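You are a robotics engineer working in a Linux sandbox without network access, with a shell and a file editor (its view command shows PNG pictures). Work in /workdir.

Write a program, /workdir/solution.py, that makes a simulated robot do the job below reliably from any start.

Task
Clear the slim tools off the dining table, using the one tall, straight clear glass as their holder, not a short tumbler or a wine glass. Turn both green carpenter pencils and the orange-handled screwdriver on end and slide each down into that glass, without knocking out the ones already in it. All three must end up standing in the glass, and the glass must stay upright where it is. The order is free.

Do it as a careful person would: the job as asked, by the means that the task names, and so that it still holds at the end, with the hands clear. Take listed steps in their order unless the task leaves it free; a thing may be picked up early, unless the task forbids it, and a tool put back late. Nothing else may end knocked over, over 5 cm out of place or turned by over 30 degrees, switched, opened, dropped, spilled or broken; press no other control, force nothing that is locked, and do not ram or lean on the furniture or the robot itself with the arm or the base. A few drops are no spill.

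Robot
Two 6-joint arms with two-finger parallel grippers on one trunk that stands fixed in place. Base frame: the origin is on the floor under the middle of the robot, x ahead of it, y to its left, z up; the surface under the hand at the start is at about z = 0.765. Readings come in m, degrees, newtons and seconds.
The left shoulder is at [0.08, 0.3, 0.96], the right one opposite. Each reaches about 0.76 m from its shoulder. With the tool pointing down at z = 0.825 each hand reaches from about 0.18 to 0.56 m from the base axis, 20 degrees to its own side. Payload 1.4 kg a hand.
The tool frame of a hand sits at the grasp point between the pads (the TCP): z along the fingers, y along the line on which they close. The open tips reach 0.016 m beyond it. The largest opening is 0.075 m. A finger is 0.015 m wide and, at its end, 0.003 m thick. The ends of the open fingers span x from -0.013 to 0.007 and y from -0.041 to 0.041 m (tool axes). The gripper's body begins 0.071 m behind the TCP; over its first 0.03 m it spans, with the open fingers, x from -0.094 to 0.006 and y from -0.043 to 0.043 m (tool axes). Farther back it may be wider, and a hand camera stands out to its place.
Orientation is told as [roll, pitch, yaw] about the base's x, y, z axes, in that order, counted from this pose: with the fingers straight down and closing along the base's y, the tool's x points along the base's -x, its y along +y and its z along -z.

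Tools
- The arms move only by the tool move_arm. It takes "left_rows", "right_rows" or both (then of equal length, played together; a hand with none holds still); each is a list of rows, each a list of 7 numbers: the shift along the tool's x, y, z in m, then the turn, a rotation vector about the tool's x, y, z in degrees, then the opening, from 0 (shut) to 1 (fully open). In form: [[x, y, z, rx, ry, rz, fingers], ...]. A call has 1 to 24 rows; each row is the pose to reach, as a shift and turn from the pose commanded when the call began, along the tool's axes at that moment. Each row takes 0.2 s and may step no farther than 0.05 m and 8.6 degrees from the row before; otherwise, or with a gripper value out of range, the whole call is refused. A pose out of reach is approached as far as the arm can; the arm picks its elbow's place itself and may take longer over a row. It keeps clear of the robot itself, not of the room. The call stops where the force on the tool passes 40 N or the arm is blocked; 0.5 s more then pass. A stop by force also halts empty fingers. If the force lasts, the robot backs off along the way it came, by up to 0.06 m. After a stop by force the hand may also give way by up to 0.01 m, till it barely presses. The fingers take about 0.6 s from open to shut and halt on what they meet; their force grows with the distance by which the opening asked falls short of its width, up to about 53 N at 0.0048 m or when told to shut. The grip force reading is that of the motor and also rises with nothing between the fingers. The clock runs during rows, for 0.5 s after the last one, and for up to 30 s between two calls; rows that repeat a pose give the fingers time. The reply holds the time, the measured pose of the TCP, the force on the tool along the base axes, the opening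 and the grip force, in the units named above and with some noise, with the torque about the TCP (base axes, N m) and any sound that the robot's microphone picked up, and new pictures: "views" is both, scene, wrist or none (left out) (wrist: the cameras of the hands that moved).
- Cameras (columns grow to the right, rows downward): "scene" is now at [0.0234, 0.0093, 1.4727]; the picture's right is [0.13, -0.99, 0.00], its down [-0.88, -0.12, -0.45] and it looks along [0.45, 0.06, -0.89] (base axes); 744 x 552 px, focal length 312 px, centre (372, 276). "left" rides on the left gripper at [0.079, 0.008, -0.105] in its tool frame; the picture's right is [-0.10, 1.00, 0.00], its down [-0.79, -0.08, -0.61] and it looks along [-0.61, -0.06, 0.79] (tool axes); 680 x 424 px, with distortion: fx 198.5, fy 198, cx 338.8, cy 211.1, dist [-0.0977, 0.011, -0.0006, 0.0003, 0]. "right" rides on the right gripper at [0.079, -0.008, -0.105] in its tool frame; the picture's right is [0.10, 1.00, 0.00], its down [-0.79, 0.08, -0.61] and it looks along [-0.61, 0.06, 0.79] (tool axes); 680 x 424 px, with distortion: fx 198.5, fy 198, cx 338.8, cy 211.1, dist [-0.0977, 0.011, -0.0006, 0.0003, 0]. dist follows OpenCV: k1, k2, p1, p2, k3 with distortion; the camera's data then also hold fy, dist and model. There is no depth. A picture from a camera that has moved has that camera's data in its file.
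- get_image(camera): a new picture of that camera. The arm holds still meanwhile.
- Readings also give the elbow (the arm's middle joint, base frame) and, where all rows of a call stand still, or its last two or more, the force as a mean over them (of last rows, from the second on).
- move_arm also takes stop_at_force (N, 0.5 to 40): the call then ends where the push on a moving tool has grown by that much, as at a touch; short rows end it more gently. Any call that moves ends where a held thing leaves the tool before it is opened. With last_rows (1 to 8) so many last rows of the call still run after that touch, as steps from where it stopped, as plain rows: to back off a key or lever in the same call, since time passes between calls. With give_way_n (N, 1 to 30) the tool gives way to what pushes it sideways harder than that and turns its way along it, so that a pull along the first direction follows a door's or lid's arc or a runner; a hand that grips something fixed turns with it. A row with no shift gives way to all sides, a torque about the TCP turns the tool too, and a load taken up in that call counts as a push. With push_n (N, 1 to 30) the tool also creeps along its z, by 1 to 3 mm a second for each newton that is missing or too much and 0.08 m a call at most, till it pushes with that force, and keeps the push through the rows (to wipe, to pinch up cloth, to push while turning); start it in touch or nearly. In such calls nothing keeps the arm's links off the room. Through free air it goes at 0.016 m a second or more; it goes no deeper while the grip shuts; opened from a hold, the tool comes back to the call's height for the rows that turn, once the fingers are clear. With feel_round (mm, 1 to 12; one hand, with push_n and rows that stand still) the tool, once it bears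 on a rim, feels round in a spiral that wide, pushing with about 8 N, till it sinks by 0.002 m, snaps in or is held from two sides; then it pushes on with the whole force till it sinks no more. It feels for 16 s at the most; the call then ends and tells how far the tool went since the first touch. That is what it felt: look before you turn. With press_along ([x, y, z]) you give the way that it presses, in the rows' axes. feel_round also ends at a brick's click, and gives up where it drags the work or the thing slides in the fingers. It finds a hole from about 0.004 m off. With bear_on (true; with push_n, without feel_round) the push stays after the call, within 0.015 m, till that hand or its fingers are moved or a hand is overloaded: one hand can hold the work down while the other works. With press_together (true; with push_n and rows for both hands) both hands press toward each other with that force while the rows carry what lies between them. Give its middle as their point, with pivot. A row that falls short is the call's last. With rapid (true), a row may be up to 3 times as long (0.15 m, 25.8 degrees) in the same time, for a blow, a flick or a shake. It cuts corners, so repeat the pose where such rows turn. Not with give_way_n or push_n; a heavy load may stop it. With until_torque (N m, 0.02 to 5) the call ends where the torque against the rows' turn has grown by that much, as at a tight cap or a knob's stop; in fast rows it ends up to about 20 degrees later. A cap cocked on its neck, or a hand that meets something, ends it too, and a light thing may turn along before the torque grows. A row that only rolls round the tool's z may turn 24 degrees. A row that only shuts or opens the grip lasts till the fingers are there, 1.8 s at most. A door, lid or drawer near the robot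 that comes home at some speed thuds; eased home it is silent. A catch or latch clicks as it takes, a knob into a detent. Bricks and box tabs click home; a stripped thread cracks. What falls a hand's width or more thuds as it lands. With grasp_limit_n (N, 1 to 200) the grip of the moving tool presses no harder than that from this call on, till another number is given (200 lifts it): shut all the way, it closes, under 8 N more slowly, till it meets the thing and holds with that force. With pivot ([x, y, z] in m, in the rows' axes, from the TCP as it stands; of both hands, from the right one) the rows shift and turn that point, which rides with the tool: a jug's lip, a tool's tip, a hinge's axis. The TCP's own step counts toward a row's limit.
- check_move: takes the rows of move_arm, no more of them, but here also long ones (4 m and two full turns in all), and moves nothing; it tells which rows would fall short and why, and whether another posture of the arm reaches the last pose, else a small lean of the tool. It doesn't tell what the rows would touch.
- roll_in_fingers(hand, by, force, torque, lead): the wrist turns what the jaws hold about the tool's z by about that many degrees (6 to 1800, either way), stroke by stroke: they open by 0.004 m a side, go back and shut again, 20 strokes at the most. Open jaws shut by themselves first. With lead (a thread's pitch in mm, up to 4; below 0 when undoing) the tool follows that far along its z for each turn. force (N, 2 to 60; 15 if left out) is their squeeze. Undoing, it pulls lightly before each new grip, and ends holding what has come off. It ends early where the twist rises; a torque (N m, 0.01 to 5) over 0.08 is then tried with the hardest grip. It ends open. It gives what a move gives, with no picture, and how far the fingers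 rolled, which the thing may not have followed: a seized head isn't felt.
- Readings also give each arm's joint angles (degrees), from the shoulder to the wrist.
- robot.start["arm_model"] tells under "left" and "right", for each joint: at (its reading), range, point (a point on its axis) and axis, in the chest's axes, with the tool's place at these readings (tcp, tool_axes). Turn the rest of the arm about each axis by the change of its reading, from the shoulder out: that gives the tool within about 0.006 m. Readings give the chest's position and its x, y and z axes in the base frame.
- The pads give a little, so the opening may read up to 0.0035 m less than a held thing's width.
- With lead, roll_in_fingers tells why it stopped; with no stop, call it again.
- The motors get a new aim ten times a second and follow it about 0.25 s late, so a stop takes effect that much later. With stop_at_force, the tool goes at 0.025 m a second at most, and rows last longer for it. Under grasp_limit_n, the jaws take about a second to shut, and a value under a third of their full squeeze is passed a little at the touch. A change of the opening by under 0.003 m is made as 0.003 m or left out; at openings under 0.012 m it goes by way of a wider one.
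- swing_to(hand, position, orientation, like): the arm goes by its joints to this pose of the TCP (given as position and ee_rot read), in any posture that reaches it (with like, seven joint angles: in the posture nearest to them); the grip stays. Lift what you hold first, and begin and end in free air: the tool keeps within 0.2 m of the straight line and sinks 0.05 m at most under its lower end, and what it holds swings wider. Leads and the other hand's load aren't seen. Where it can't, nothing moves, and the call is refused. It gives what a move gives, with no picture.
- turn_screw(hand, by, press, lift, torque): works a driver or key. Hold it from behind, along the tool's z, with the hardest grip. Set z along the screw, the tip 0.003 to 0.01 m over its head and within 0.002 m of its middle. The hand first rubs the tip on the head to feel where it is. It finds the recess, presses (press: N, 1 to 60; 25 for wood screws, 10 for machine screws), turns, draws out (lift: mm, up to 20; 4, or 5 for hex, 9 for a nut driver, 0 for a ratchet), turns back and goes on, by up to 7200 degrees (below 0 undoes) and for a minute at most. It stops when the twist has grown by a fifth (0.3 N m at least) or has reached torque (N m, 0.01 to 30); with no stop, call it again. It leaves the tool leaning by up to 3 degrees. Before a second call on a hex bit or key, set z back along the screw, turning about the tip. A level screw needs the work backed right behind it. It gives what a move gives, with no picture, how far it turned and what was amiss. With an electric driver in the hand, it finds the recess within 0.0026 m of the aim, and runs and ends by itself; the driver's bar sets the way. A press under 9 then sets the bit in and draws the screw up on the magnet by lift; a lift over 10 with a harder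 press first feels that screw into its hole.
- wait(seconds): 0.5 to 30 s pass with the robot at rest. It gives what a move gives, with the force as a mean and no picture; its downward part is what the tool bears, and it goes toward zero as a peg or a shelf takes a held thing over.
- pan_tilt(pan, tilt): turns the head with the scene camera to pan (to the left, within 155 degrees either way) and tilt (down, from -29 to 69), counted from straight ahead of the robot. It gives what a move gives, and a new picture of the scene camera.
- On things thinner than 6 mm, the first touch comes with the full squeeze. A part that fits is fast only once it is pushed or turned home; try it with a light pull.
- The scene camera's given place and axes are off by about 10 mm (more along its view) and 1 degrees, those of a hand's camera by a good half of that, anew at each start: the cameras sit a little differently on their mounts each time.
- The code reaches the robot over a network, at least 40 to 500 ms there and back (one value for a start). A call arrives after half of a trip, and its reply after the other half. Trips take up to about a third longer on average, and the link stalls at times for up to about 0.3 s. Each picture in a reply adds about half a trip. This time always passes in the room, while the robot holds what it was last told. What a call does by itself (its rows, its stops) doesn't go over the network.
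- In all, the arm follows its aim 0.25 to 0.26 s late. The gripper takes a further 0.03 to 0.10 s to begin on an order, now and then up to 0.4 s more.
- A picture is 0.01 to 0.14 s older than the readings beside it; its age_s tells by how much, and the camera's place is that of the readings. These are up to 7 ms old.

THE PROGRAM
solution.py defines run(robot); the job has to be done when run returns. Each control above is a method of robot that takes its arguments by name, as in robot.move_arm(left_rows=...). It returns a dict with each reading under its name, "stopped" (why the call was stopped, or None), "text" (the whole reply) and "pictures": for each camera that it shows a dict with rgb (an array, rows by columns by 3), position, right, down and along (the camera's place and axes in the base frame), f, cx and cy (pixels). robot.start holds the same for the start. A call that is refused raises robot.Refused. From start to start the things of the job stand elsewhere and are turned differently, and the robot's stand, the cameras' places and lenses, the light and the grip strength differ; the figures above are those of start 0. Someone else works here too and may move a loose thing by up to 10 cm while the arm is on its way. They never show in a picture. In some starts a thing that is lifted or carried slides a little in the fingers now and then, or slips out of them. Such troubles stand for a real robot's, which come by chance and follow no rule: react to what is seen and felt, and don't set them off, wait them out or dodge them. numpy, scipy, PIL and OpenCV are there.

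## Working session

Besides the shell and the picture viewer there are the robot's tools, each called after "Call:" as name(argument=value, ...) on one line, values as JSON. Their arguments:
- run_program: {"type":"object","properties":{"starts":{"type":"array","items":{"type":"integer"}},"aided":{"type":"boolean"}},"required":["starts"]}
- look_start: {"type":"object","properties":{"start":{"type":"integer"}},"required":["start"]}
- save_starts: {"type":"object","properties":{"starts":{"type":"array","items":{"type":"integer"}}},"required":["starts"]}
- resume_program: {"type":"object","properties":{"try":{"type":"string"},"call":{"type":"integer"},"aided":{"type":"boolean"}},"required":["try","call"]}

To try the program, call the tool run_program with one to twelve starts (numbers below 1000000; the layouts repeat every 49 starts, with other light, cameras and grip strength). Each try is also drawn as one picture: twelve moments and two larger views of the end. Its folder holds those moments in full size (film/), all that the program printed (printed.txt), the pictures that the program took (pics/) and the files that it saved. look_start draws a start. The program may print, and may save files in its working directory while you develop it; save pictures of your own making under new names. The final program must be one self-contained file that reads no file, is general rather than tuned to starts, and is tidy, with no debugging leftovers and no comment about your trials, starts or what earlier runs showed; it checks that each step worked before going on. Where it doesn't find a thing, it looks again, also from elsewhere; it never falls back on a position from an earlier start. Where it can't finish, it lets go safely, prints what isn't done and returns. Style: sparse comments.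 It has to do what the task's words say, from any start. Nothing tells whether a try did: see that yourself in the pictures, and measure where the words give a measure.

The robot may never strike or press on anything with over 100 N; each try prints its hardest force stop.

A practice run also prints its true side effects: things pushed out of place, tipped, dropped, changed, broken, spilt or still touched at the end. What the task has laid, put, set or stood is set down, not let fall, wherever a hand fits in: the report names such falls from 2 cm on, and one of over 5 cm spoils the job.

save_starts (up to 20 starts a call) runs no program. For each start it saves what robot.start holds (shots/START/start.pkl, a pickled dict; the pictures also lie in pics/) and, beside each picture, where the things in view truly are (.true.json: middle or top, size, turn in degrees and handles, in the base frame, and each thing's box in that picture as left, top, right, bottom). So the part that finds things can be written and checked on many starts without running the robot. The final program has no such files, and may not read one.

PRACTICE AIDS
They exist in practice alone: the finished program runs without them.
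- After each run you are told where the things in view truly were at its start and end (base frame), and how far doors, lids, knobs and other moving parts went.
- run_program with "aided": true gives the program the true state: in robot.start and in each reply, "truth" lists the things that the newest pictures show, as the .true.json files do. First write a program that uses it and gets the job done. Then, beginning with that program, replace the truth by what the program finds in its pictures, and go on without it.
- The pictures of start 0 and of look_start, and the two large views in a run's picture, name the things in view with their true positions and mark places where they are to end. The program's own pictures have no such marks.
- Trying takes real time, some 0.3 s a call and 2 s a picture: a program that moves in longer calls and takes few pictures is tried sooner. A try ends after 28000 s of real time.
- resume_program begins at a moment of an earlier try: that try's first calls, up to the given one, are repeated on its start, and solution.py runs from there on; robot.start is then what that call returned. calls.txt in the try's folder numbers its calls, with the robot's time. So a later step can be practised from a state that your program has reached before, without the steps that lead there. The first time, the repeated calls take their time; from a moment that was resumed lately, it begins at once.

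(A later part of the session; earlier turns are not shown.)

```bash
cd /workdir; mkdir -p dev; cat > dev/list.py <<'E'
import json,glob,sys,pickle
for s in sorted(int(p.split('/')[1]) for p in glob.glob('shots/*')):
    th={}
    for c in ['scene','left','right']:
        for t in json.load(open(f'shots/{s}/pics/000_{c}.true.json'))['things']:
            th[(t['name'],tuple(t['centre']))]=t
    st=pickle.load(open(f'shots/{s}/start.pkl','rb'))
    print('==',s,st['head pan, tilt'],st['left_position'],st['right_position'],st['chest position'])
    for k in sorted(th):
        t=th[k]
        if 'plate' in k[0] or k[0]=='lid': continue
        print('   ',t['name'],t['centre'],t['size'],t['yaw'],t['foot_top_z'][0],t.get('handles',''))
E
python3 dev/list.py
```

```text
== 0 [7.7, 63.0] [0.3942, 0.2993, 0.891] [0.3994, -0.2997, 0.886] [0.0001, 0.0, 0.9601]
    carpenter pencil [0.249, -0.041, 0.768] [0.142, 0.013, 0.007] -12.0 0.765 
    carpenter pencil [0.286, -0.272, 0.768] [0.142, 0.013, 0.007] -42.0 0.765 
    cross screwdriver [0.398, 0.379, 0.78] [0.204, 0.034, 0.031] -1.0 0.765 [[0.342, 0.38, 0.78]]
    elderflower bottle [0.55, -0.674, 0.918] [0.072, 0.072, 0.298] 109.0 0.769 
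    tall glass [0.377, 0.213, 0.84] [0.064, 0.064, 0.15] 84.0 0.765 
    vegetable oil bottle [0.55, -0.586, 0.905] [0.08, 0.08, 0.273] 101.0 0.769 
== 1 [-27.4, 58.7] [0.3981, 0.3012, 0.8853] [0.4954, -0.3005, 0.8739] [0.0002, 0.0, 0.96]
    carpenter pencil [0.094, -0.48, 0.768] [0.142, 0.013, 0.007] 147.0 0.765 
    carpenter pencil [0.151, -0.575, 0.768] [0.142, 0.013, 0.007] -132.0 0.765 
    cross screwdriver [0.409, -0.092, 0.78] [0.204, 0.034, 0.031] 58.0 0.765 [[0.379, -0.14, 0.78]]
    tall glass [0.224, -0.233, 0.84] [0.064, 0.064, 0.15] 108.0 0.765 
    tumbler [0.602, -0.687, 0.813] [0.072, 0.072, 0.095] 46.0 0.765 
== 2 [6.8, 52.8] [0.393, 0.2988, 0.8877] [0.3933, -0.2976, 0.884] [-0.0001, -0.0001, 0.9599]
    carpenter pencil [0.57, -0.048, 0.768] [0.142, 0.013, 0.007] 26.0 0.765 
    carpenter pencil [0.783, -0.216, 0.768] [0.142, 0.013, 0.007] -165.0 0.765 
    cross screwdriver [0.476, 0.279, 0.78] [0.204, 0.034, 0.031] -30.0 0.765 [[0.427, 0.308, 0.78]]
    tall glass [0.481, 0.089, 0.84] [0.064, 0.064, 0.15] 64.0 0.765 
== 3 [-6.6, 57.0] [0.3965, 0.2992, 0.8856] [0.3968, -0.3017, 0.8845] [0.0001, 0.0001, 0.9601]
    carpenter pencil [0.289, -0.198, 0.768] [0.142, 0.013, 0.007] -151.0 0.765 
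    carpenter pencil [0.333, -0.331, 0.768] [0.142, 0.013, 0.007] -31.0 0.765 
    cross screwdriver [0.36, 0.257, 0.78] [0.204, 0.034, 0.031] -89.0 0.765 [[0.359, 0.313, 0.78]]
    tall glass [0.453, -0.026, 0.84] [0.064, 0.064, 0.15] -12.0 0.765 
    vegetable oil bottle [0.6, -0.636, 0.905] [0.08, 0.08, 0.273] 101.0 0.769 
== 4 [33.9, 54.8] [0.3964, 0.3005, 0.8853] [0.3939, -0.3001, 0.8845] [-0.0001, 0.0001, 0.9601]
    bottle tray [0.6, -0.67, 0.775] [0.36, 0.22, 0.021] 90.0 0.765 
    carpenter pencil [0.307, 0.074, 0.768] [0.142, 0.013, 0.007] 120.0 0.765 
    carpenter pencil [0.5, -0.072, 0.768] [0.142, 0.013, 0.007] -27.0 0.765 
    cross screwdriver [0.334, 0.313, 0.78] [0.204, 0.034, 0.031] -180.0 0.765 [[0.39, 0.313, 0.78]]
    elderflower bottle [0.6, -0.624, 0.918] [0.072, 0.072, 0.298] 109.0 0.769 
    tall glass [0.513, 0.3, 0.84] [0.064, 0.064, 0.15] 0.0 0.765 
    vegetable oil bottle [0.6, -0.536, 0.905] [0.08, 0.08, 0.273] 101.0 0.769 
== 5 [11.8, 68.8] [0.3974, 0.2995, 0.8856] [0.3993, -0.3014, 0.8846] [0.0001, 0.0, 0.96]
    carpenter pencil [0.313, -0.059, 0.768] [0.142, 0.013, 0.007] 135.0 0.765 
    carpenter pencil [0.422, -0.152, 0.768] [0.142, 0.013, 0.007] 4.0 0.765 
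    cross screwdriver [0.37, 0.32, 0.78] [0.204, 0.034, 0.031] 2.0 0.765 [[0.314, 0.318, 0.78]]
    elderflower bottle [0.6, -0.674, 0.918] [0.072, 0.072, 0.298] 109.0 0.769 
    tall glass [0.334, 0.164, 0.84] [0.064, 0.064, 0.15] -38.0 0.765 
    vegetable oil bottle [0.6, -0.586, 0.905] [0.08, 0.08, 0.273] 101.0 0.769 
== 6 [3.0, 64.4] [0.3971, 0.3028, 0.8858] [0.3983, -0.2997, 0.8848] [-0.0001, -0.0001, 0.96]
    bottle tray [0.6, -0.67, 0.775] [0.36, 0.22, 0.021] 90.0 0.765 
    carpenter pencil [0.381, -0.154, 0.768] [0.142, 0.013, 0.007] 146.0 0.765 
    carpenter pencil [0.455, -0.349, 0.768] [0.142, 0.013, 0.007] -101.0 0.765 
    cross screwdriver [0.575, 0.194, 0.78] [0.204, 0.034, 0.031] -61.0 0.765 [[0.547, 0.243, 0.78]]
    elderflower bottle [0.6, -0.624, 0.918] [0.072, 0.072, 0.298] 109.0 0.769 
    tall glass [0.479, -0.019, 0.84] [0.064, 0.064, 0.15] -56.0 0.765 
    vegetable oil bottle [0.6, -0.536, 0.905] [0.08, 0.08, 0.273] 101.0 0.769 
== 7 [-28.5, 60.3] [0.3975, 0.297, 0.8855] [0.3971, -0.2996, 0.8846] [-0.0, 0.0001, 0.9599]
    carpenter pencil [0.364, -0.239, 0.768] [0.142, 0.013, 0.007] 14.0 0.765 
    carpenter pencil [0.367, -0.445, 0.768] [0.142, 0.013, 0.007] -115.0 0.765 
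    cross screwdriver [0.342, 0.153, 0.78] [0.204, 0.034, 0.031] -1.0 0.765 [[0.286, 0.154, 0.78]]
    elderflower bottle [0.6, -0.674, 0.918] [0.072, 0.072, 0.298] 109.0 0.769 
    tall glass [0.399, -0.119, 0.84] [0.064, 0.064, 0.15] -108.0 0.765 
    vegetable oil bottle [0.6, -0.586, 0.905] [0.08, 0.08, 0.273] 101.0 0.769 
== 8 [-15.7, 56.0] [0.3937, 0.3005, 0.8912] [0.3977, -0.3002, 0.8843] [0.0, -0.0, 0.96]
    bottle tray [0.55, -0.67, 0.775] [0.36, 0.22, 0.021] 90.0 0.765 
    carpenter pencil [0.374, -0.373, 0.768] [0.142, 0.013, 0.007] -25.0 0.765 
    carpenter pencil [0.48, -0.168, 0.768] [0.142, 0.013, 0.007] 101.0 0.765 
    condiment bottle [0.55, -0.712, 0.885] [0.066, 0.066, 0.233] 85.0 0.769 
    cross screwdriver [0.431, 0.229, 0.78] [0.204, 0.034, 0.031] 57.0 0.765 [[0.4, 0.182, 0.78]]
    elderflower bottle [0.55, -0.624, 0.918] [0.072, 0.072, 0.298] 109.0 0.769 
    tall glass [0.425, 0.074, 0.84] [0.064, 0.064, 0.15] 116.0 0.765 
    vegetable oil bottle [0.55, -0.536, 0.905] [0.08, 0.08, 0.273] 101.0 0.769 
    wine glass [0.788, -0.517, 0.852] [0.072, 0.063, 0.175] 93.0 0.765 
== 9 [24.5, 68.1] [0.3965, 0.3005, 0.8852] [0.3974, -0.3029, 0.8844] [0.0001, -0.0001, 0.9601]
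    bottle tray [0.6, -0.62, 0.775] [0.36, 0.22, 0.021] 90.0 0.765 
    carpenter pencil [0.295, -0.058, 0.768] [0.142, 0.013, 0.007] -12.0 0.765 
    carpenter pencil [0.372, -0.013, 0.768] [0.142, 0.013, 0.007] -180.0 0.765 
    condiment bottle [0.6, -0.662, 0.885] [0.066, 0.066, 0.233] 85.0 0.769 
    cross screwdriver [0.453, 0.5, 0.78] [0.204, 0.034, 0.031] 136.0 0.765 [[0.494, 0.461, 0.78]]
    elderflower bottle [0.6, -0.574, 0.918] [0.072, 0.072, 0.298] 109.0 0.769 
    tall glass [0.445, 0.056, 0.84] [0.064, 0.064, 0.15] 173.0 0.765 
    vegetable oil bottle [0.6, -0.486, 0.905] [0.08, 0.08, 0.273] 101.0 0.769 
== 10 [-7.2, 55.8] [0.393, 0.3013, 0.8887] [0.3981, -0.3008, 0.884] [0.0001, 0.0, 0.9601]
    bottle tray [0.6, -0.67, 0.775] [0.36, 0.22, 0.021] 90.0 0.765 
    carpenter pencil [0.344, -0.164, 0.768] [0.142, 0.013, 0.007] -91.0 0.765 
    carpenter pencil [0.39, -0.281, 0.768] [0.142, 0.013, 0.007] -94.0 0.765 
    cross screwdriver [0.44, 0.297, 0.78] [0.204, 0.034, 0.031] 100.0 0.765 [[0.45, 0.241, 0.78]]
    elderflower bottle [0.6, -0.624, 0.918] [0.072, 0.072, 0.298] 109.0 0.769 
    tall glass [0.406, 0.11, 0.84] [0.064, 0.064, 0.15] -2.0 0.765 
    vegetable oil bottle [0.6, -0.536, 0.905] [0.08, 0.08, 0.273] 101.0 0.769 
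== 11 [10.6, 54.8] [0.3987, 0.3008, 0.8873] [0.3943, -0.2971, 0.8847] [0.0, -0.0001, 0.9601]
    carpenter pencil [0.426, -0.043, 0.768] [0.142, 0.013, 0.007] -18.0 0.765 
    carpenter pencil [0.52, -0.166, 0.768] [0.142, 0.013, 0.007] 85.0 0.765 
    cross screwdriver [0.429, 0.314, 0.78] [0.204, 0.034, 0.031] -179.0 0.765 [[0.485, 0.315, 0.78]]
    elderflower bottle [0.6, -0.674, 0.918] [0.072, 0.072, 0.298] 109.0 0.769 
    tall glass [0.497, 0.224, 0.84] [0.064, 0.064, 0.15] 164.0 0.765 
    vegetable oil bottle [0.6, -0.586, 0.905] [0.08, 0.08, 0.273] 101.0 0.769 
== 12 [9.8, 64.5] [0.3971, 0.3009, 0.8869] [0.3984, -0.2997, 0.8858] [-0.0001, 0.0001, 0.9602]
    bottle tray [0.55, -0.62, 0.775] [0.36, 0.22, 0.021] 90.0 0.765 
    carpenter pencil [0.342, -0.232, 0.768] [0.142, 0.013, 0.007] -172.0 0.765 
    carpenter pencil [0.366, -0.076, 0.768] [0.142, 0.013, 0.007] 83.0 0.765 
    condiment bottle [0.55, -0.662, 0.885] [0.066, 0.066, 0.233] 85.0 0.769 
    cross screwdriver [0.359, 0.375, 0.78] [0.204, 0.034, 0.031] -43.0 0.765 [[0.318, 0.414, 0.78]]
    elderflower bottle [0.55, -0.574, 0.918] [0.072, 0.072, 0.298] 109.0 0.769 
    tall glass [0.527, 0.047, 0.84] [0.064, 0.064, 0.15] 113.0 0.765 
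    vegetable oil bottle [0.55, -0.486, 0.905] [0.08, 0.08, 0.273] 101.0 0.769 
    wine glass [0.788, -0.467, 0.852] [0.072, 0.063, 0.175] 93.0 0.765 
== 13 [-5.9, 57.9] [0.396, 0.3032, 0.8856] [0.3976, -0.2997, 0.8846] [0.0, -0.0001, 0.9602]
    bottle tray [0.55, -0.67, 0.775] [0.36, 0.22, 0.021] 90.0 0.765 
    carpenter pencil [0.321, -0.239, 0.768] [0.142, 0.013, 0.007] -7.0 0.765 
    carpenter pencil [0.361, -0.41, 0.768] [0.142, 0.013, 0.007] -164.0 0.765 
    condiment bottle [0.55, -0.712, 0.885] [0.066, 0.066, 0.233] 85.0 0.769 
    cross screwdriver [0.265, 0.177, 0.78] [0.204, 0.034, 0.031] 130.0 0.765 [[0.301, 0.134, 0.78]]
    elderflower bottle [0.55, -0.624, 0.918] [0.072, 0.072, 0.298] 109.0 0.769 
    tall glass [0.459, -0.191, 0.84] [0.064, 0.064, 0.15] 176.0 0.765 
    vegetable oil bottle [0.55, -0.536, 0.905] [0.08, 0.08, 0.273] 101.0 0.769 
    wine glass [0.788, -0.517, 0.852] [0.072, 0.063, 0.175] 93.0 0.765 
== 14 [-2.5, 66.3] [0.3976, 0.3003, 0.8859] [0.3935, -0.2993, 0.8846] [-0.0001, -0.0, 0.9599]
    bottle tray [0.6, -0.67, 0.775] [0.36, 0.22, 0.021] 90.0 0.765 
    carpenter pencil [0.396, -0.375, 0.768] [0.142, 0.013, 0.007] 139.0 0.765 
    carpenter pencil [0.434, -0.166, 0.768] [0.142, 0.013, 0.007] 63.0 0.765 
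    cross screwdriver [0.38, 0.189, 0.78] [0.204, 0.034, 0.031] 12.0 0.765 [[0.325, 0.177, 0.78]]
    elderflower bottle [0.6, -0.624, 0.918] [0.072, 0.072, 0.298] 109.0 0.769 
    tall glass [0.402, 0.09, 0.84] [0.064, 0.064, 0.15] -131.0 0.765 
    vegetable oil bottle [0.6, -0.536, 0.905] [0.08, 0.08, 0.273] 101.0 0.769 
== 15 [-8.1, 68.5] [0.3978, 0.3028, 0.8857] [0.3983, -0.2995, 0.8845] [0.0001, -0.0001, 0.9599]
    bottle tray [0.55, -0.62, 0.775] [0.36, 0.22, 0.021] 90.0 0.765 
    carpenter pencil [0.41, -0.112, 0.768] [0.142, 0.013, 0.007] -176.0 0.765 
    carpenter pencil [0.423, -0.373, 0.768] [0.142, 0.013, 0.007] -155.0 0.765 
    condiment bottle [0.55, -0.662, 0.885] [0.066, 0.066, 0.233] 85.0 0.769 
    cross screwdriver [0.343, 0.236, 0.78] [0.204, 0.034, 0.031] 78.0 0.765 [[0.331, 0.181, 0.78]]
    elderflower bottle [0.55, -0.574, 0.918] [0.072, 0.072, 0.298] 109.0 0.769 
    tall glass [0.426, -0.005, 0.84] [0.064, 0.064, 0.15] 28.0 0.765 
    vegetable oil bottle [0.55, -0.486, 0.905] [0.08, 0.08, 0.273] 101.0 0.769 
    wine glass [0.788, -0.467, 0.852] [0.072, 0.063, 0.175] 93.0 0.765 
== 16 [-2.8, 68.8] [0.3952, 0.3001, 0.8884] [0.3963, -0.2976, 0.884] [0.0, -0.0001, 0.9598]
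    carpenter pencil [0.297, -0.263, 0.768] [0.142, 0.013, 0.007] 27.0 0.765 
    carpenter pencil [0.307, -0.076, 0.768] [0.142, 0.013, 0.007] 93.0 0.765 
    cross screwdriver [0.462, 0.275, 0.78] [0.204, 0.034, 0.031] -159.0 0.765 [[0.515, 0.295, 0.78]]
    elderflower bottle [0.6, -0.674, 0.918] [0.072, 0.072, 0.298] 109.0 0.769 
    tall glass [0.436, 0.12, 0.84] [0.064, 0.064, 0.15] 0.0 0.765 
    vegetable oil bottle [0.6, -0.586, 0.905] [0.08, 0.08, 0.273] 101.0 0.769 
== 17 [5.5, 61.9] [0.3935, 0.2973, 0.8894] [0.3973, -0.3014, 0.8848] [0.0001, 0.0, 0.9601]
    bottle tray [0.6, -0.67, 0.775] [0.36, 0.22, 0.021] 90.0 0.765 
    carpenter pencil [0.289, -0.199, 0.768] [0.142, 0.013, 0.007] 149.0 0.765 
    carpenter pencil [0.323, -0.011, 0.768] [0.142, 0.013, 0.007] 65.0 0.765 
    cross screwdriver [0.404, 0.155, 0.78] [0.204, 0.034, 0.031] 43.0 0.765 [[0.363, 0.117, 0.78]]
    elderflower bottle [0.6, -0.624, 0.918] [0.072, 0.072, 0.298] 109.0 0.769 
    tall glass [0.551, -0.037, 0.84] [0.064, 0.064, 0.15] -82.0 0.765 
    vegetable oil bottle [0.6, -0.536, 0.905] [0.08, 0.08, 0.273] 101.0 0.769 
== 18 [0.7, 62.8] [0.3933, 0.3026, 0.8892] [0.3968, -0.3004, 0.8844] [0.0001, -0.0001, 0.9599]
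    carpenter pencil [0.539, -0.321, 0.768] [0.142, 0.013, 0.007] -1.0 0.765 
    carpenter pencil [0.565, -0.283, 0.768] [0.142, 0.013, 0.007] -180.0 0.765 
    cross screwdriver [0.558, 0.288, 0.78] [0.204, 0.034, 0.031] 107.0 0.765 [[0.574, 0.234, 0.78]]
    elderflower bottle [0.6, -0.674, 0.918] [0.072, 0.072, 0.298] 109.0 0.769 
    tall glass [0.534, -0.174, 0.84] [0.064, 0.064, 0.15] -91.0 0.765 
    vegetable oil bottle [0.6, -0.586, 0.905] [0.08, 0.08, 0.273] 101.0 0.769 
== 19 [-4.6, 62.9] [0.3977, 0.2975, 0.8849] [0.3971, -0.3018, 0.8845] [0.0001, 0.0002, 0.9599]
    bottle tray [0.6, -0.67, 0.775] [0.36, 0.22, 0.021] 90.0 0.765 
    carpenter pencil [0.316, -0.134, 0.768] [0.142, 0.013, 0.007] 98.0 0.765 
    carpenter pencil [0.416, -0.322, 0.768] [0.142, 0.013, 0.007] 109.0 0.765 
    cross screwdriver [0.368, 0.296, 0.78] [0.204, 0.034, 0.031] 6.0 0.765 [[0.312, 0.29, 0.78]]
    elderflower bottle [0.6, -0.624, 0.918] [0.072, 0.072, 0.298] 109.0 0.769 
    tall glass [0.583, 0.093, 0.84] [0.064, 0.064, 0.15] 13.0 0.765 
    vegetable oil bottle [0.6, -0.536, 0.905] [0.08, 0.08, 0.273] 101.0 0.769 
== 20 [-27.0, 62.5] [0.3979, 0.2994, 0.8852] [0.3972, -0.2989, 0.8846] [-0.0, -0.0, 0.96]
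    carpenter pencil [0.38, -0.511, 0.768] [0.142, 0.013, 0.007] -169.0 0.765 
    carpenter pencil [0.516, -0.239, 0.768] [0.142, 0.013, 0.007] 120.0 0.765 
    cross screwdriver [0.31, 0.048, 0.78] [0.204, 0.034, 0.031] 69.0 0.765 [[0.29, -0.005, 0.78]]
    elderflower bottle [0.6, -0.674, 0.918] [0.072, 0.072, 0.298] 109.0 0.769 
    tall glass [0.486, -0.085, 0.84] [0.064, 0.064, 0.15] -154.0 0.765 
    vegetable oil bottle [0.6, -0.586, 0.905] [0.08, 0.08, 0.273] 101.0 0.769 
== 21 [-0.7, 68.8] [0.3977, 0.302, 0.8849] [0.3971, -0.3032, 0.8846] [0.0001, 0.0001, 0.9599]
    bottle tray [0.55, -0.67, 0.775] [0.36, 0.22, 0.021] 90.0 0.765 
    carpenter pencil [0.362, -0.164, 0.768] [0.142, 0.013, 0.007] 55.0 0.765 
    carpenter pencil [0.461, -0.082, 0.768] [0.142, 0.013, 0.007] -70.0 0.765 
    condiment bottle [0.55, -0.712, 0.885] [0.066, 0.066, 0.233] 85.0 0.769 
    cross screwdriver [0.347, 0.231, 0.78] [0.204, 0.034, 0.031] 179.0 0.765 [[0.403, 0.23, 0.78]]
    elderflower bottle [0.55, -0.624, 0.918] [0.072, 0.072, 0.298] 109.0 0.769 
    tall glass [0.39, 0.091, 0.84] [0.064, 0.064, 0.15] -10.0 0.765 
    vegetable oil bottle [0.55, -0.536, 0.905] [0.08, 0.08, 0.273] 101.0 0.769 
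    wine glass [0.788, -0.517, 0.852] [0.072, 0.063, 0.175] 93.0 0.765 
== 22 [4.2, 52.3] [0.3991, 0.2993, 0.8859] [0.398, -0.2997, 0.8843] [0.0001, 0.0001, 0.9601]
    bottle tray [0.6, -0.67, 0.775] [0.36, 0.22, 0.021] 90.0 0.765 
    carpenter pencil [0.352, -0.354, 0.768] [0.142, 0.013, 0.007] -52.0 0.765 
    carpenter pencil [0.388, -0.159, 0.768] [0.142, 0.013, 0.007] -112.0 0.765 
    cross screwdriver [0.33, 0.358, 0.78] [0.204, 0.034, 0.031] -125.0 0.765 [[0.362, 0.405, 0.78]]
    elderflower bottle [0.6, -0.624, 0.918] [0.072, 0.072, 0.298] 109.0 0.769 
    tall glass [0.518, 0.003, 0.84] [0.064, 0.064, 0.15] -104.0 0.765 
    vegetable oil bottle [0.6, -0.536, 0.905] [0.08, 0.08, 0.273] 101.0 0.769 
== 23 [-0.7, 54.9] [0.3982, 0.3006, 0.886] [0.3979, -0.303, 0.8846] [0.0001, -0.0001, 0.96]
    carpenter pencil [0.369, -0.267, 0.768] [0.142, 0.013, 0.007] 35.0 0.765 
    carpenter pencil [0.395, -0.384, 0.768] [0.142, 0.013, 0.007] 0.0 0.765 
    cross screwdriver [0.41, 0.153, 0.78] [0.204, 0.034, 0.031] 34.0 0.765 [[0.363, 0.121, 0.78]]
    elderflower bottle [0.6, -0.674, 0.918] [0.072, 0.072, 0.298] 109.0 0.769 
    tall glass [0.519, -0.189, 0.84] [0.064, 0.064, 0.15] 44.0 0.765 
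    vegetable oil bottle [0.6, -0.586, 0.905] [0.08, 0.08, 0.273] 101.0 0.769 
== 24 [9.9, 56.6] [0.3973, 0.3031, 0.8852] [0.3971, -0.3026, 0.8845] [0.0001, 0.0001, 0.9601]
    bottle tray [0.233, -0.615, 0.775] [0.36, 0.22, 0.021] 45.0 0.765 
    carpenter pencil [0.292, -0.197, 0.768] [0.142, 0.013, 0.007] 170.0 0.765 
    carpenter pencil [0.475, -0.067, 0.768] [0.142, 0.013, 0.007] -45.0 0.765 
    condiment bottle [0.204, -0.645, 0.885] [0.066, 0.066, 0.233] 40.0 0.769 
    cross screwdriver [0.738, 0.25, 0.78] [0.204, 0.034, 0.031] 160.0 0.765 [[0.791, 0.231, 0.78]]
    elderflower bottle [0.266, -0.583, 0.918] [0.072, 0.072, 0.298] 64.0 0.769 
    tall glass [0.517, 0.063, 0.84] [0.064, 0.064, 0.15] -30.0 0.765 
    tumbler [0.647, -0.632, 0.813] [0.072, 0.072, 0.095] 51.0 0.765 
    tumbler [0.715, -0.572, 0.813] [0.072, 0.072, 0.095] 51.0 0.765 
    tumbler [0.779, -0.505, 0.813] [0.072, 0.072, 0.095] 47.0 0.765 
    vegetable oil bottle [0.328, -0.52, 0.905] [0.08, 0.08, 0.273] 56.0 0.769 
    wine glass [0.451, -0.733, 0.852] [0.072, 0.063, 0.175] 47.0 0.765 
    wine glass [0.51, -0.675, 0.852] [0.072, 0.063, 0.175] 48.0 0.765 
== 25 [-3.3, 64.3] [0.3969, 0.2995, 0.8859] [0.3985, -0.3027, 0.8847] [-0.0001, -0.0002, 0.9602]
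    bottle tray [0.6, -0.67, 0.775] [0.36, 0.22, 0.021] 90.0 0.765 
    carpenter pencil [0.34, -0.415, 0.768] [0.142, 0.013, 0.007] 63.0 0.765 
    carpenter pencil [0.482, -0.232, 0.768] [0.142, 0.013, 0.007] 170.0 0.765 
    cross screwdriver [0.53, 0.186, 0.78] [0.204, 0.034, 0.031] -137.0 0.765 [[0.571, 0.225, 0.78]]
    elderflower bottle [0.6, -0.624, 0.918] [0.072, 0.072, 0.298] 109.0 0.769 
    tall glass [0.502, -0.021, 0.84] [0.064, 0.064, 0.15] 13.0 0.765 
    vegetable oil bottle [0.6, -0.536, 0.905] [0.08, 0.08, 0.273] 101.0 0.769 
== 26 [-32.8, 56.5] [0.397, 0.2998, 0.8857] [0.3991, -0.3005, 0.8852] [0.0, 0.0001, 0.9599]
    bottle tray [0.6, -0.62, 0.775] [0.36, 0.22, 0.021] 90.0 0.765 
    carpenter pencil [0.325, -0.17, 0.768] [0.142, 0.013, 0.007] 171.0 0.765 
    carpenter pencil [0.418, -0.375, 0.768] [0.142, 0.013, 0.007] 144.0 0.765 
    condiment bottle [0.6, -0.662, 0.885] [0.066, 0.066, 0.233] 85.0 0.769 
    cross screwdriver [0.367, 0.058, 0.78] [0.204, 0.034, 0.031] 2.0 0.765 [[0.311, 0.056, 0.78]]
    elderflower bottle [0.6, -0.574, 0.918] [0.072, 0.072, 0.298] 109.0 0.769 
    tall glass [0.578, -0.059, 0.84] [0.064, 0.064, 0.15] -179.0 0.765 
    vegetable oil bottle [0.6, -0.486, 0.905] [0.08, 0.08, 0.273] 101.0 0.769 
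== 27 [-38.0, 60.6] [0.3969, 0.301, 0.8851] [0.3969, -0.3029, 0.8842] [-0.0001, 0.0, 0.9601]
    carpenter pencil [0.385, -0.407, 0.768] [0.142, 0.013, 0.007] -163.0 0.765 
    carpenter pencil [0.442, -0.562, 0.768] [0.142, 0.013, 0.007] -111.0 0.765 
    cross screwdriver [0.498, -0.042, 0.78] [0.204, 0.034, 0.031] -171.0 0.765 [[0.554, -0.033, 0.78]]
    elderflower bottle [0.6, -0.674, 0.918] [0.072, 0.072, 0.298] 109.0 0.769 
    tall glass [0.326, -0.211, 0.84] [0.064, 0.064, 0.15] 55.0 0.765 
    vegetable oil bottle [0.6, -0.586, 0.905] [0.08, 0.08, 0.273] 101.0 0.769 
== 28 [44.6, 63.6] [0.3982, 0.302, 0.8859] [0.3975, -0.2993, 0.8843] [-0.0003, 0.0, 0.96]
    carpenter pencil [0.336, 0.129, 0.768] [0.142, 0.013, 0.007] 19.0 0.765 
    carpenter pencil [0.567, 0.122, 0.768] [0.142, 0.013, 0.007] 73.0 0.765 
    cross screwdriver [0.207, 0.518, 0.78] [0.204, 0.034, 0.031] -5.0 0.765 [[0.151, 0.523, 0.78]]
    tall glass [0.318, 0.24, 0.84] [0.064, 0.064, 0.15] -39.0 0.765 
    tumbler [0.687, 0.602, 0.813] [0.072, 0.072, 0.095] 136.0 0.765 
    tumbler [0.753, 0.532, 0.813] [0.072, 0.072, 0.095] 137.0 0.765 
    vegetable oil bottle [0.768, 0.081, 0.905] [0.08, 0.08, 0.273] 146.0 0.769 
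== 29 [-8.4, 68.8] [0.3979, 0.2972, 0.8874] [0.3948, -0.3004, 0.8856] [-0.0001, -0.0002, 0.9601]
    carpenter pencil [0.225, -0.384, 0.768] [0.142, 0.013, 0.007] 123.0 0.765 
    carpenter pencil [0.233, -0.13, 0.768] [0.142, 0.013, 0.007] -102.0 0.765 
    cross screwdriver [0.526, 0.05, 0.78] [0.204, 0.034, 0.031] 171.0 0.765 [[0.582, 0.04, 0.78]]
    tall glass [0.321, -0.195, 0.84] [0.064, 0.064, 0.15] -148.0 0.765 
    tumbler [0.531, -0.687, 0.813] [0.072, 0.072, 0.095] 46.0 0.765 
== 30 [-14.7, 55.7] [0.3979, 0.2976, 0.8853] [0.3976, -0.3027, 0.8845] [-0.0, 0.0, 0.96]
    carpenter pencil [0.321, -0.134, 0.768] [0.142, 0.013, 0.007] -100.0 0.765 
    carpenter pencil [0.451, -0.329, 0.768] [0.142, 0.013, 0.007] -151.0 0.765 
    cross screwdriver [0.434, 0.066, 0.78] [0.204, 0.034, 0.031] -103.0 0.765 [[0.447, 0.121, 0.78]]
    elderflower bottle [0.6, -0.674, 0.918] [0.072, 0.072, 0.298] 109.0 0.769 
    tall glass [0.444, -0.097, 0.84] [0.064, 0.064, 0.15] -32.0 0.765 
    vegetable oil bottle [0.6, -0.586, 0.905] [0.08, 0.08, 0.273] 101.0 0.769 
== 31 [25.7, 68.8] [0.3962, 0.3007, 0.8857] [0.3941, -0.3027, 0.8844] [0.0, -0.0, 0.9599]
    bottle tray [0.55, -0.67, 0.775] [0.36, 0.22, 0.021] 90.0 0.765 
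    carpenter pencil [0.243, 0.098, 0.768] [0.142, 0.013, 0.007] 76.0 0.765 
    carpenter pencil [0.255, -0.128, 0.768] [0.142, 0.013, 0.007] 144.0 0.765 
    condiment bottle [0.55, -0.712, 0.885] [0.066, 0.066, 0.233] 85.0 0.769 
    cross screwdriver [0.425, 0.495, 0.78] [0.204, 0.034, 0.031] -6.0 0.765 [[0.369, 0.501, 0.78]]
    elderflower bottle [0.55, -0.624, 0.918] [0.072, 0.072, 0.298] 109.0 0.769 
    tall glass [0.504, 0.187, 0.84] [0.064, 0.064, 0.15] -110.0 0.765 
    vegetable oil bottle [0.55, -0.536, 0.905] [0.08, 0.08, 0.273] 101.0 0.769 
    wine glass [0.788, -0.517, 0.852] [0.072, 0.063, 0.175] 93.0 0.765 
== 32 [-7.5, 50.5] [0.3974, 0.3006, 0.8849] [0.3969, -0.3022, 0.8845] [0.0, 0.0001, 0.9601]
    bottle tray [0.6, -0.67, 0.775] [0.36, 0.22, 0.021] 90.0 0.765 
    carpenter pencil [0.384, -0.191, 0.768] [0.142, 0.013, 0.007] 169.0 0.765 
    carpenter pencil [0.398, -0.283, 0.768] [0.142, 0.013, 0.007] -30.0 0.765 
    cross screwdriver [0.514, 0.252, 0.78] [0.204, 0.034, 0.031] 127.0 0.765 [[0.548, 0.207, 0.78]]
    elderflower bottle [0.6, -0.624, 0.918] [0.072, 0.072, 0.298] 109.0 0.769 
    tall glass [0.519, -0.09, 0.84] [0.064, 0.064, 0.15] 97.0 0.765 
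    vegetable oil bottle [0.6, -0.536, 0.905] [0.08, 0.08, 0.273] 101.0 0.769 
== 33 [-15.4, 68.7] [0.3963, 0.2991, 0.8849] [0.3975, -0.3011, 0.8827] [0.0001, 0.0, 0.9599]
    bottle tray [0.6, -0.67, 0.775] [0.36, 0.22, 0.021] 90.0 0.765 
    carpenter pencil [0.34, -0.187, 0.768] [0.142, 0.013, 0.007] -159.0 0.765 
    carpenter pencil [0.486, -0.335, 0.768] [0.142, 0.013, 0.007] 131.0 0.765 
    cross screwdriver [0.328, 0.096, 0.78] [0.204, 0.034, 0.031] 8.0 0.765 [[0.272, 0.088, 0.78]]
    elderflower bottle [0.6, -0.624, 0.918] [0.072, 0.072, 0.298] 109.0 0.769 
    tall glass [0.438, -0.075, 0.84] [0.064, 0.064, 0.15] -91.0 0.765 
    vegetable oil bottle [0.6, -0.536, 0.905] [0.08, 0.08, 0.273] 101.0 0.769 
== 34 [-28.6, 61.5] [0.3977, 0.3034, 0.8854] [0.3994, -0.3027, 0.8848] [-0.0001, 0.0002, 0.9601]
    carpenter pencil [0.33, -0.562, 0.768] [0.142, 0.013, 0.007] 35.0 0.765 
    carpenter pencil [0.407, -0.42, 0.768] [0.142, 0.013, 0.007] -177.0 0.765 
    cross screwdriver [0.328, 0.075, 0.78] [0.204, 0.034, 0.031] -94.0 0.765 [[0.332, 0.131, 0.78]]
    elderflower bottle [0.55, -0.674, 0.918] [0.072, 0.072, 0.298] 109.0 0.769 
    tall glass [0.505, -0.22, 0.84] [0.064, 0.064, 0.15] -8.0 0.765 
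    vegetable oil bottle [0.55, -0.586, 0.905] [0.08, 0.08, 0.273] 101.0 0.769 
== 35 [6.6, 67.3] [0.3976, 0.3025, 0.8862] [0.3979, -0.299, 0.8852] [0.0002, -0.0001, 0.9599]
    bottle tray [0.6, -0.67, 0.775] [0.36, 0.22, 0.021] 90.0 0.765 
    carpenter pencil [0.297, -0.3, 0.768] [0.142, 0.013, 0.007] 61.0 0.765 
    carpenter pencil [0.356, 0.001, 0.768] [0.142, 0.013, 0.007] -154.0 0.765 
    cross screwdriver [0.349, 0.331, 0.78] [0.204, 0.034, 0.031] -127.0 0.765 [[0.383, 0.376, 0.78]]
    elderflower bottle [0.6, -0.624, 0.918] [0.072, 0.072, 0.298] 109.0 0.769 
    tall glass [0.442, 0.103, 0.84] [0.064, 0.064, 0.15] 1.0 0.765 
    vegetable oil bottle [0.6, -0.536, 0.905] [0.08, 0.08, 0.273] 101.0 0.769 
== 36 [5.4, 47.4] [0.397, 0.3025, 0.8849] [0.3987, -0.3024, 0.8844] [0.0002, -0.0, 0.9599]
    bottle tray [0.6, -0.67, 0.775] [0.36, 0.22, 0.021] 90.0 0.765 
    carpenter pencil [0.543, -0.401, 0.768] [0.142, 0.013, 0.007] 114.0 0.765 
    carpenter pencil [0.552, -0.097, 0.768] [0.142, 0.013, 0.007] 165.0 0.765 
    cross screwdriver [0.498, 0.351, 0.78] [0.204, 0.034, 0.031] -35.0 0.765 [[0.452, 0.384, 0.78]]
    elderflower bottle [0.6, -0.624, 0.918] [0.072, 0.072, 0.298] 109.0 0.769 
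    tall glass [0.703, -0.019, 0.84] [0.064, 0.064, 0.15] -32.0 0.765 
    vegetable oil bottle [0.6, -0.536, 0.905] [0.08, 0.08, 0.273] 101.0 0.769 
== 37 [-15.0, 68.1] [0.3979, 0.3006, 0.8852] [0.3974, -0.2993, 0.8849] [-0.0002, -0.0001, 0.9598]
    bottle tray [0.6, -0.67, 0.775] [0.36, 0.22, 0.021] 90.0 0.765 
    carpenter pencil [0.333, -0.36, 0.768] [0.142, 0.013, 0.007] -49.0 0.765 
    carpenter pencil [0.485, -0.378, 0.768] [0.142, 0.013, 0.007] 8.0 0.765 
    cross screwdriver [0.409, 0.15, 0.78] [0.204, 0.034, 0.031] 143.0 0.765 [[0.454, 0.116, 0.78]]
    elderflower bottle [0.6, -0.624, 0.918] [0.072, 0.072, 0.298] 109.0 0.769 
    tall glass [0.406, -0.136, 0.84] [0.064, 0.064, 0.15] -48.0 0.765 
    vegetable oil bottle [0.6, -0.536, 0.905] [0.08, 0.08, 0.273] 101.0 0.769 
== 38 [-3.9, 53.7] [0.3961, 0.2977, 0.8852] [0.3962, -0.3014, 0.8842] [0.0001, -0.0001, 0.9599]
    carpenter pencil [0.322, -0.19, 0.768] [0.142, 0.013, 0.007] 118.0 0.765 
    carpenter pencil [0.501, -0.152, 0.768] [0.142, 0.013, 0.007] -54.0 0.765 
    cross screwdriver [0.593, 0.22, 0.78] [0.204, 0.034, 0.031] 79.0 0.765 [[0.582, 0.165, 0.78]]
    elderflower bottle [0.124, -0.653, 0.918] [0.072, 0.072, 0.298] 64.0 0.769 
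    tall glass [0.433, -0.004, 0.84] [0.064, 0.064, 0.15] 106.0 0.765 
    tumbler [0.505, -0.703, 0.813] [0.072, 0.072, 0.095] 51.0 0.765 
    tumbler [0.574, -0.643, 0.813] [0.072, 0.072, 0.095] 51.0 0.765 
    tumbler [0.638, -0.576, 0.813] [0.072, 0.072, 0.095] 47.0 0.765 
    tumbler [0.708, -0.51, 0.813] [0.072, 0.072, 0.095] 46.0 0.765 
    vegetable oil bottle [0.187, -0.591, 0.905] [0.08, 0.08, 0.273] 56.0 0.769 
    wine glass [0.369, -0.746, 0.852] [0.072, 0.063, 0.175] 48.0 0.765 
== 39 [-14.0, 58.1] [0.3977, 0.303, 0.885] [0.1869, -0.6243, 0.8856] [-0.0, -0.0, 0.96]
    bottle tray [0.6, -0.72, 0.775] [0.36, 0.22, 0.021] 90.0 0.765 
    carpenter pencil [0.435, -0.355, 0.768] [0.142, 0.013, 0.007] -73.0 0.765 
    carpenter pencil [0.517, -0.445, 0.768] [0.142, 0.013, 0.007] -113.0 0.765 
    condiment bottle [0.6, -0.762, 0.885] [0.066, 0.066, 0.233] 85.0 0.769 
    cross screwdriver [0.359, -0.038, 0.78] [0.204, 0.034, 0.031] 40.0 0.765 [[0.316, -0.074, 0.78]]
    elderflower bottle [0.6, -0.674, 0.918] [0.072, 0.072, 0.298] 109.0 0.769 
    tall glass [0.412, -0.223, 0.84] [0.064, 0.064, 0.15] -10.0 0.765 
    vegetable oil bottle [0.6, -0.586, 0.905] [0.08, 0.08, 0.273] 101.0 0.769 
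```

```bash
cd /workdir; cat > dev/sheet.py <<'E'
import sys, cv2, numpy as np
def sheet(paths,out,cols=2,scale=1.0,labels=None):
    ims=[]
    for i,p in enumerate(paths):
        im=cv2.imread(p) if isinstance(p,str) else p
        if scale!=1: im=cv2.resize(im,None,fx=scale,fy=scale,interpolation=cv2.INTER_AREA if scale<1 else cv2.INTER_CUBIC)
        im=im.copy()
        lab=labels[i] if labels else (p[-40:] if isinstance(p,str) else str(i))
        cv2.putText(im,lab,(4,14),0,0.45,(0,255,255),1)
        ims.append(im)
    h=max(i.shape[0] for i in ims); w=max(i.shape[1] for i in ims)
    rows=(len(ims)+cols-1)//cols
    S=np.zeros((rows*h,cols*w,3),np.uint8)
    for k,im in enumerate(ims):
        r,c=divmod(k,cols); S[r*h:r*h+im.shape[0],c*w:c*w+im.shape[1]]=im
    cv2.imwrite(out,S)
if __name__=='__main__':
    sheet(sys.argv[4:],sys.argv[1],int(sys.argv[2]),float(sys.argv[3]))
E
python3 dev/sheet.py dev/a.png 2 1 shots/{1,2,24,28}/pics/000_scene.png; python3 dev/sheet.py dev/b.png 2 1 shots/{36,38,39,27}/pics/000_scene.png
```

```text
(no output)
```

View /workdir/dev/a.png

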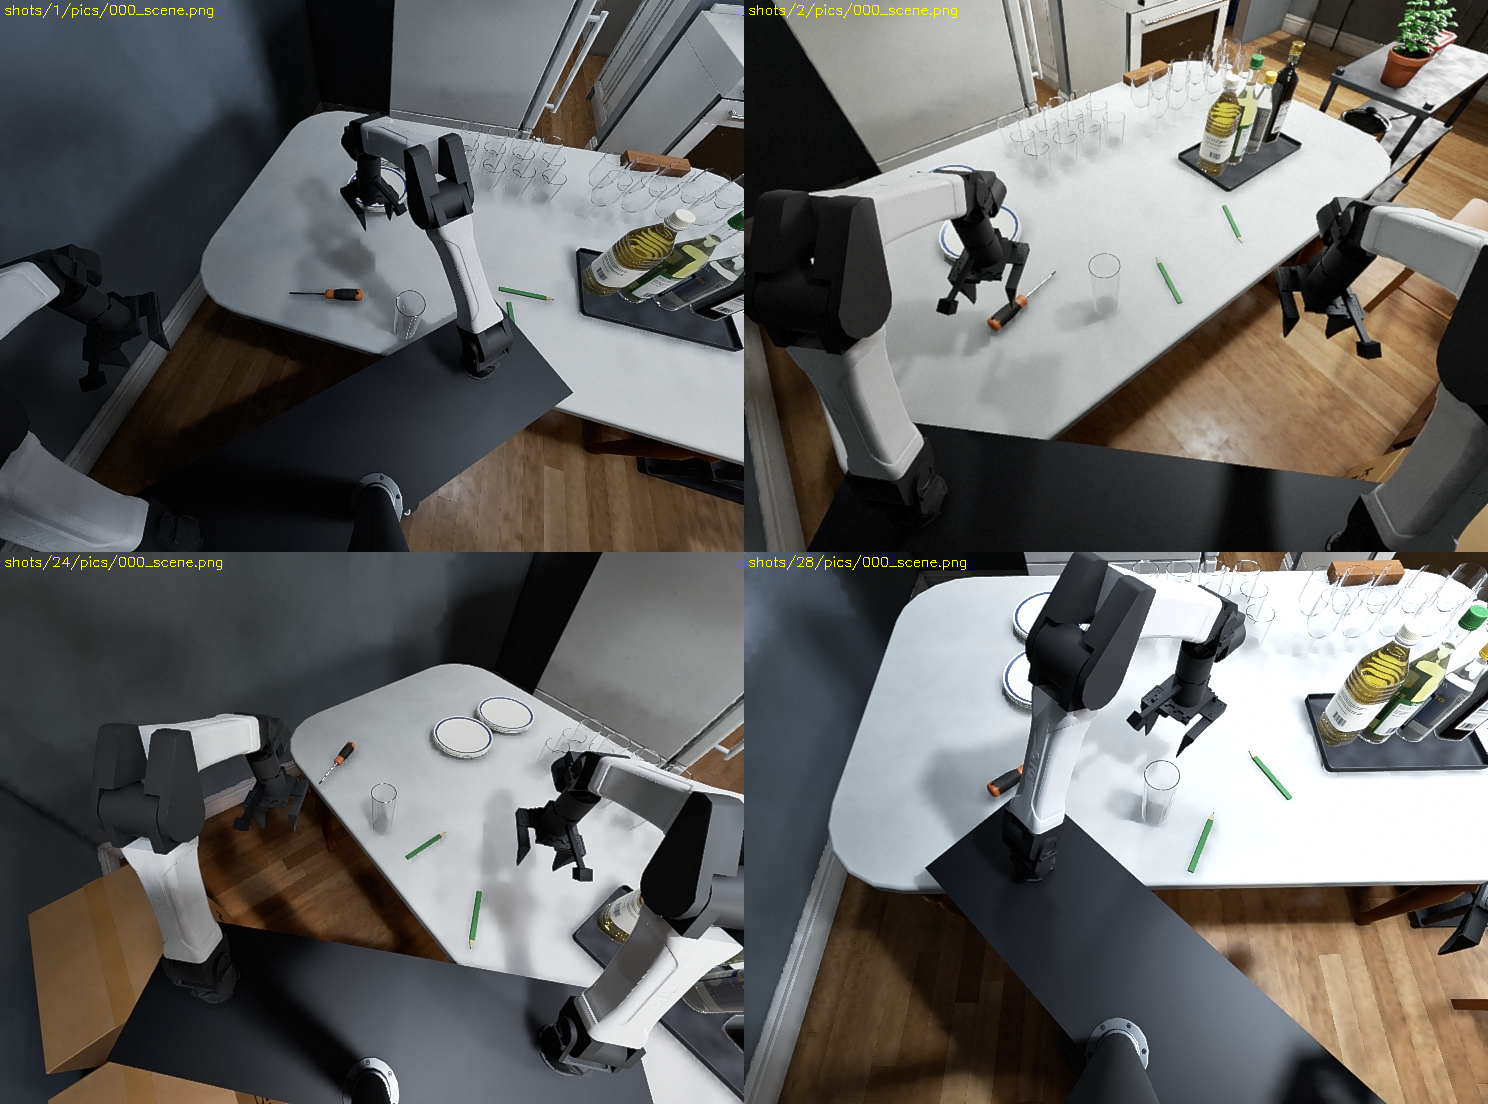

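View /workdir/dev/b.png

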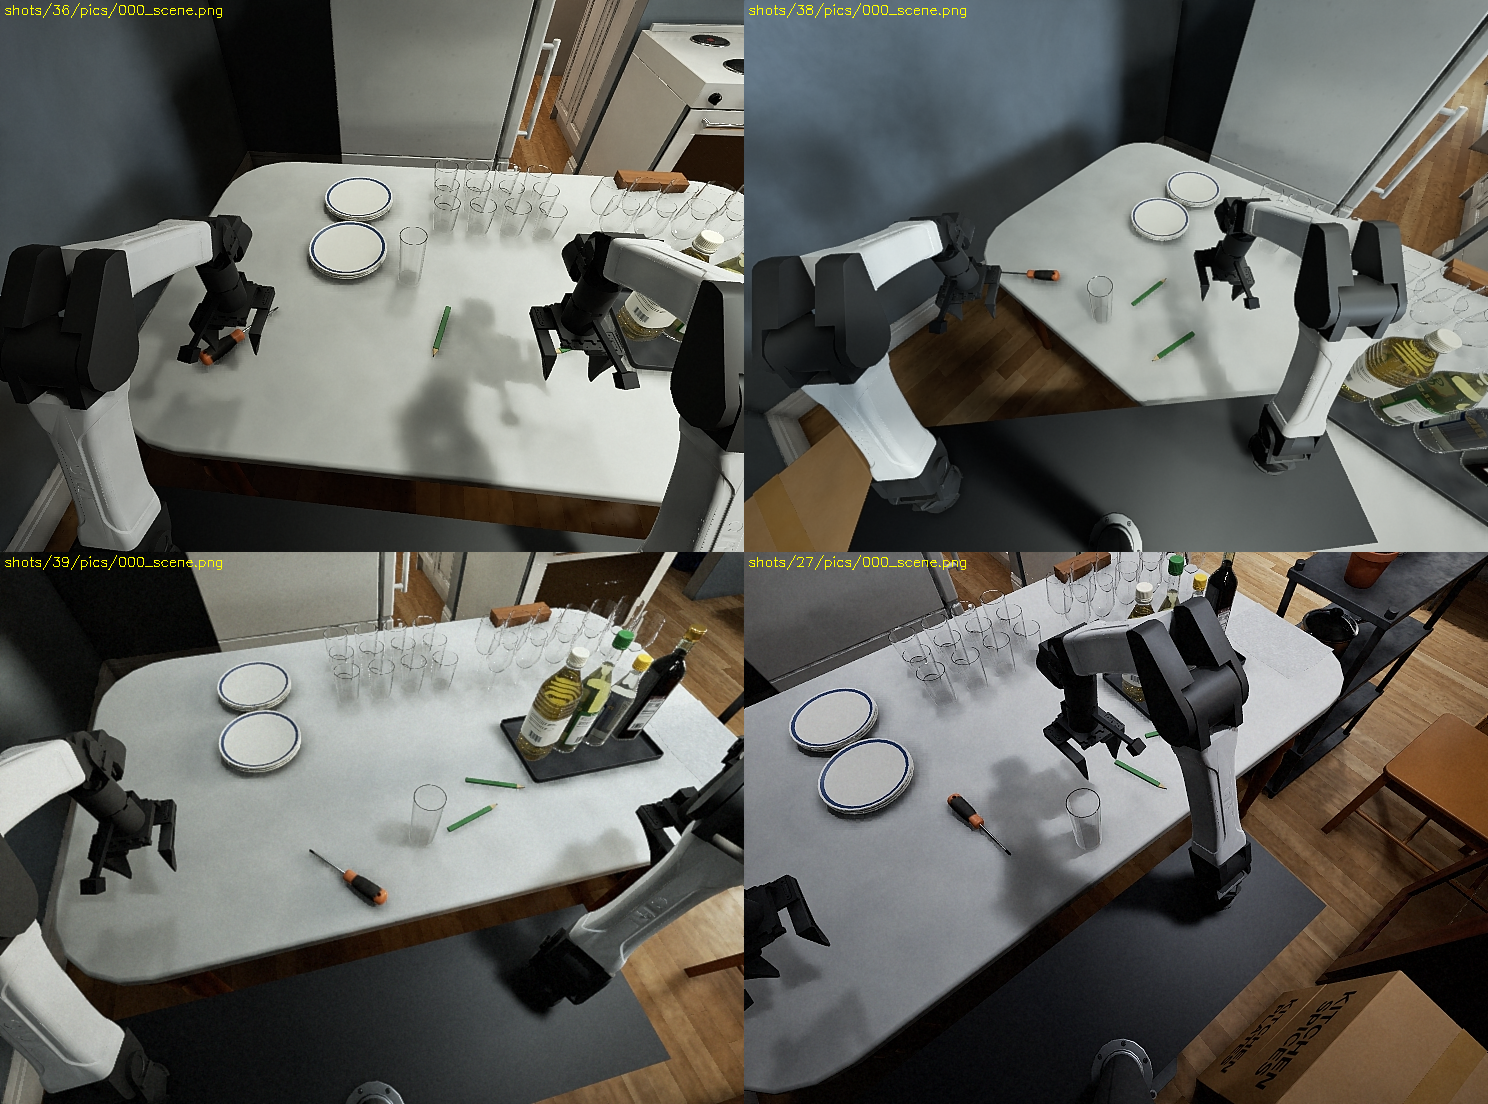

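```bash
cd /workdir; cat > dev/crops.py <<'E'
import json,sys,cv2,numpy as np
sys.path.insert(0,'dev')
from sheet import sheet
name,cam,half,scale,cols,out=sys.argv[1],sys.argv[2],int(sys.argv[3]),float(sys.argv[4]),int(sys.argv[5]),sys.argv[6]
ims=[];lab=[]
for s in range(40):
  for c in cam.split(','):
    for t in json.load(open(f'shots/{s}/pics/000_{c}.true.json'))['things']:
        if name in t['name'] and 'box' in t:
            b=t['box']; im=cv2.imread(f'shots/{s}/pics/000_{c}.png')
            im=cv2.copyMakeBorder(im,half,half,half,half,0)
            x,y=(b[0]+b[2])//2,(b[1]+b[3])//2
            ims.append(im[y:y+2*half,x:x+2*half]);lab.append(f'{s}{c[0]}')
n=int(sys.argv[7]) if len(sys.argv)>7 else 99
sheet(ims[:n],out,cols,scale,lab)
E
python3 dev/crops.py 'tall glass' scene 40 2.4 8 dev/a.png; python3 dev/crops.py 'screwdriver' left 110 1.4 5 dev/b.png 15
```

```text
(no output)
```

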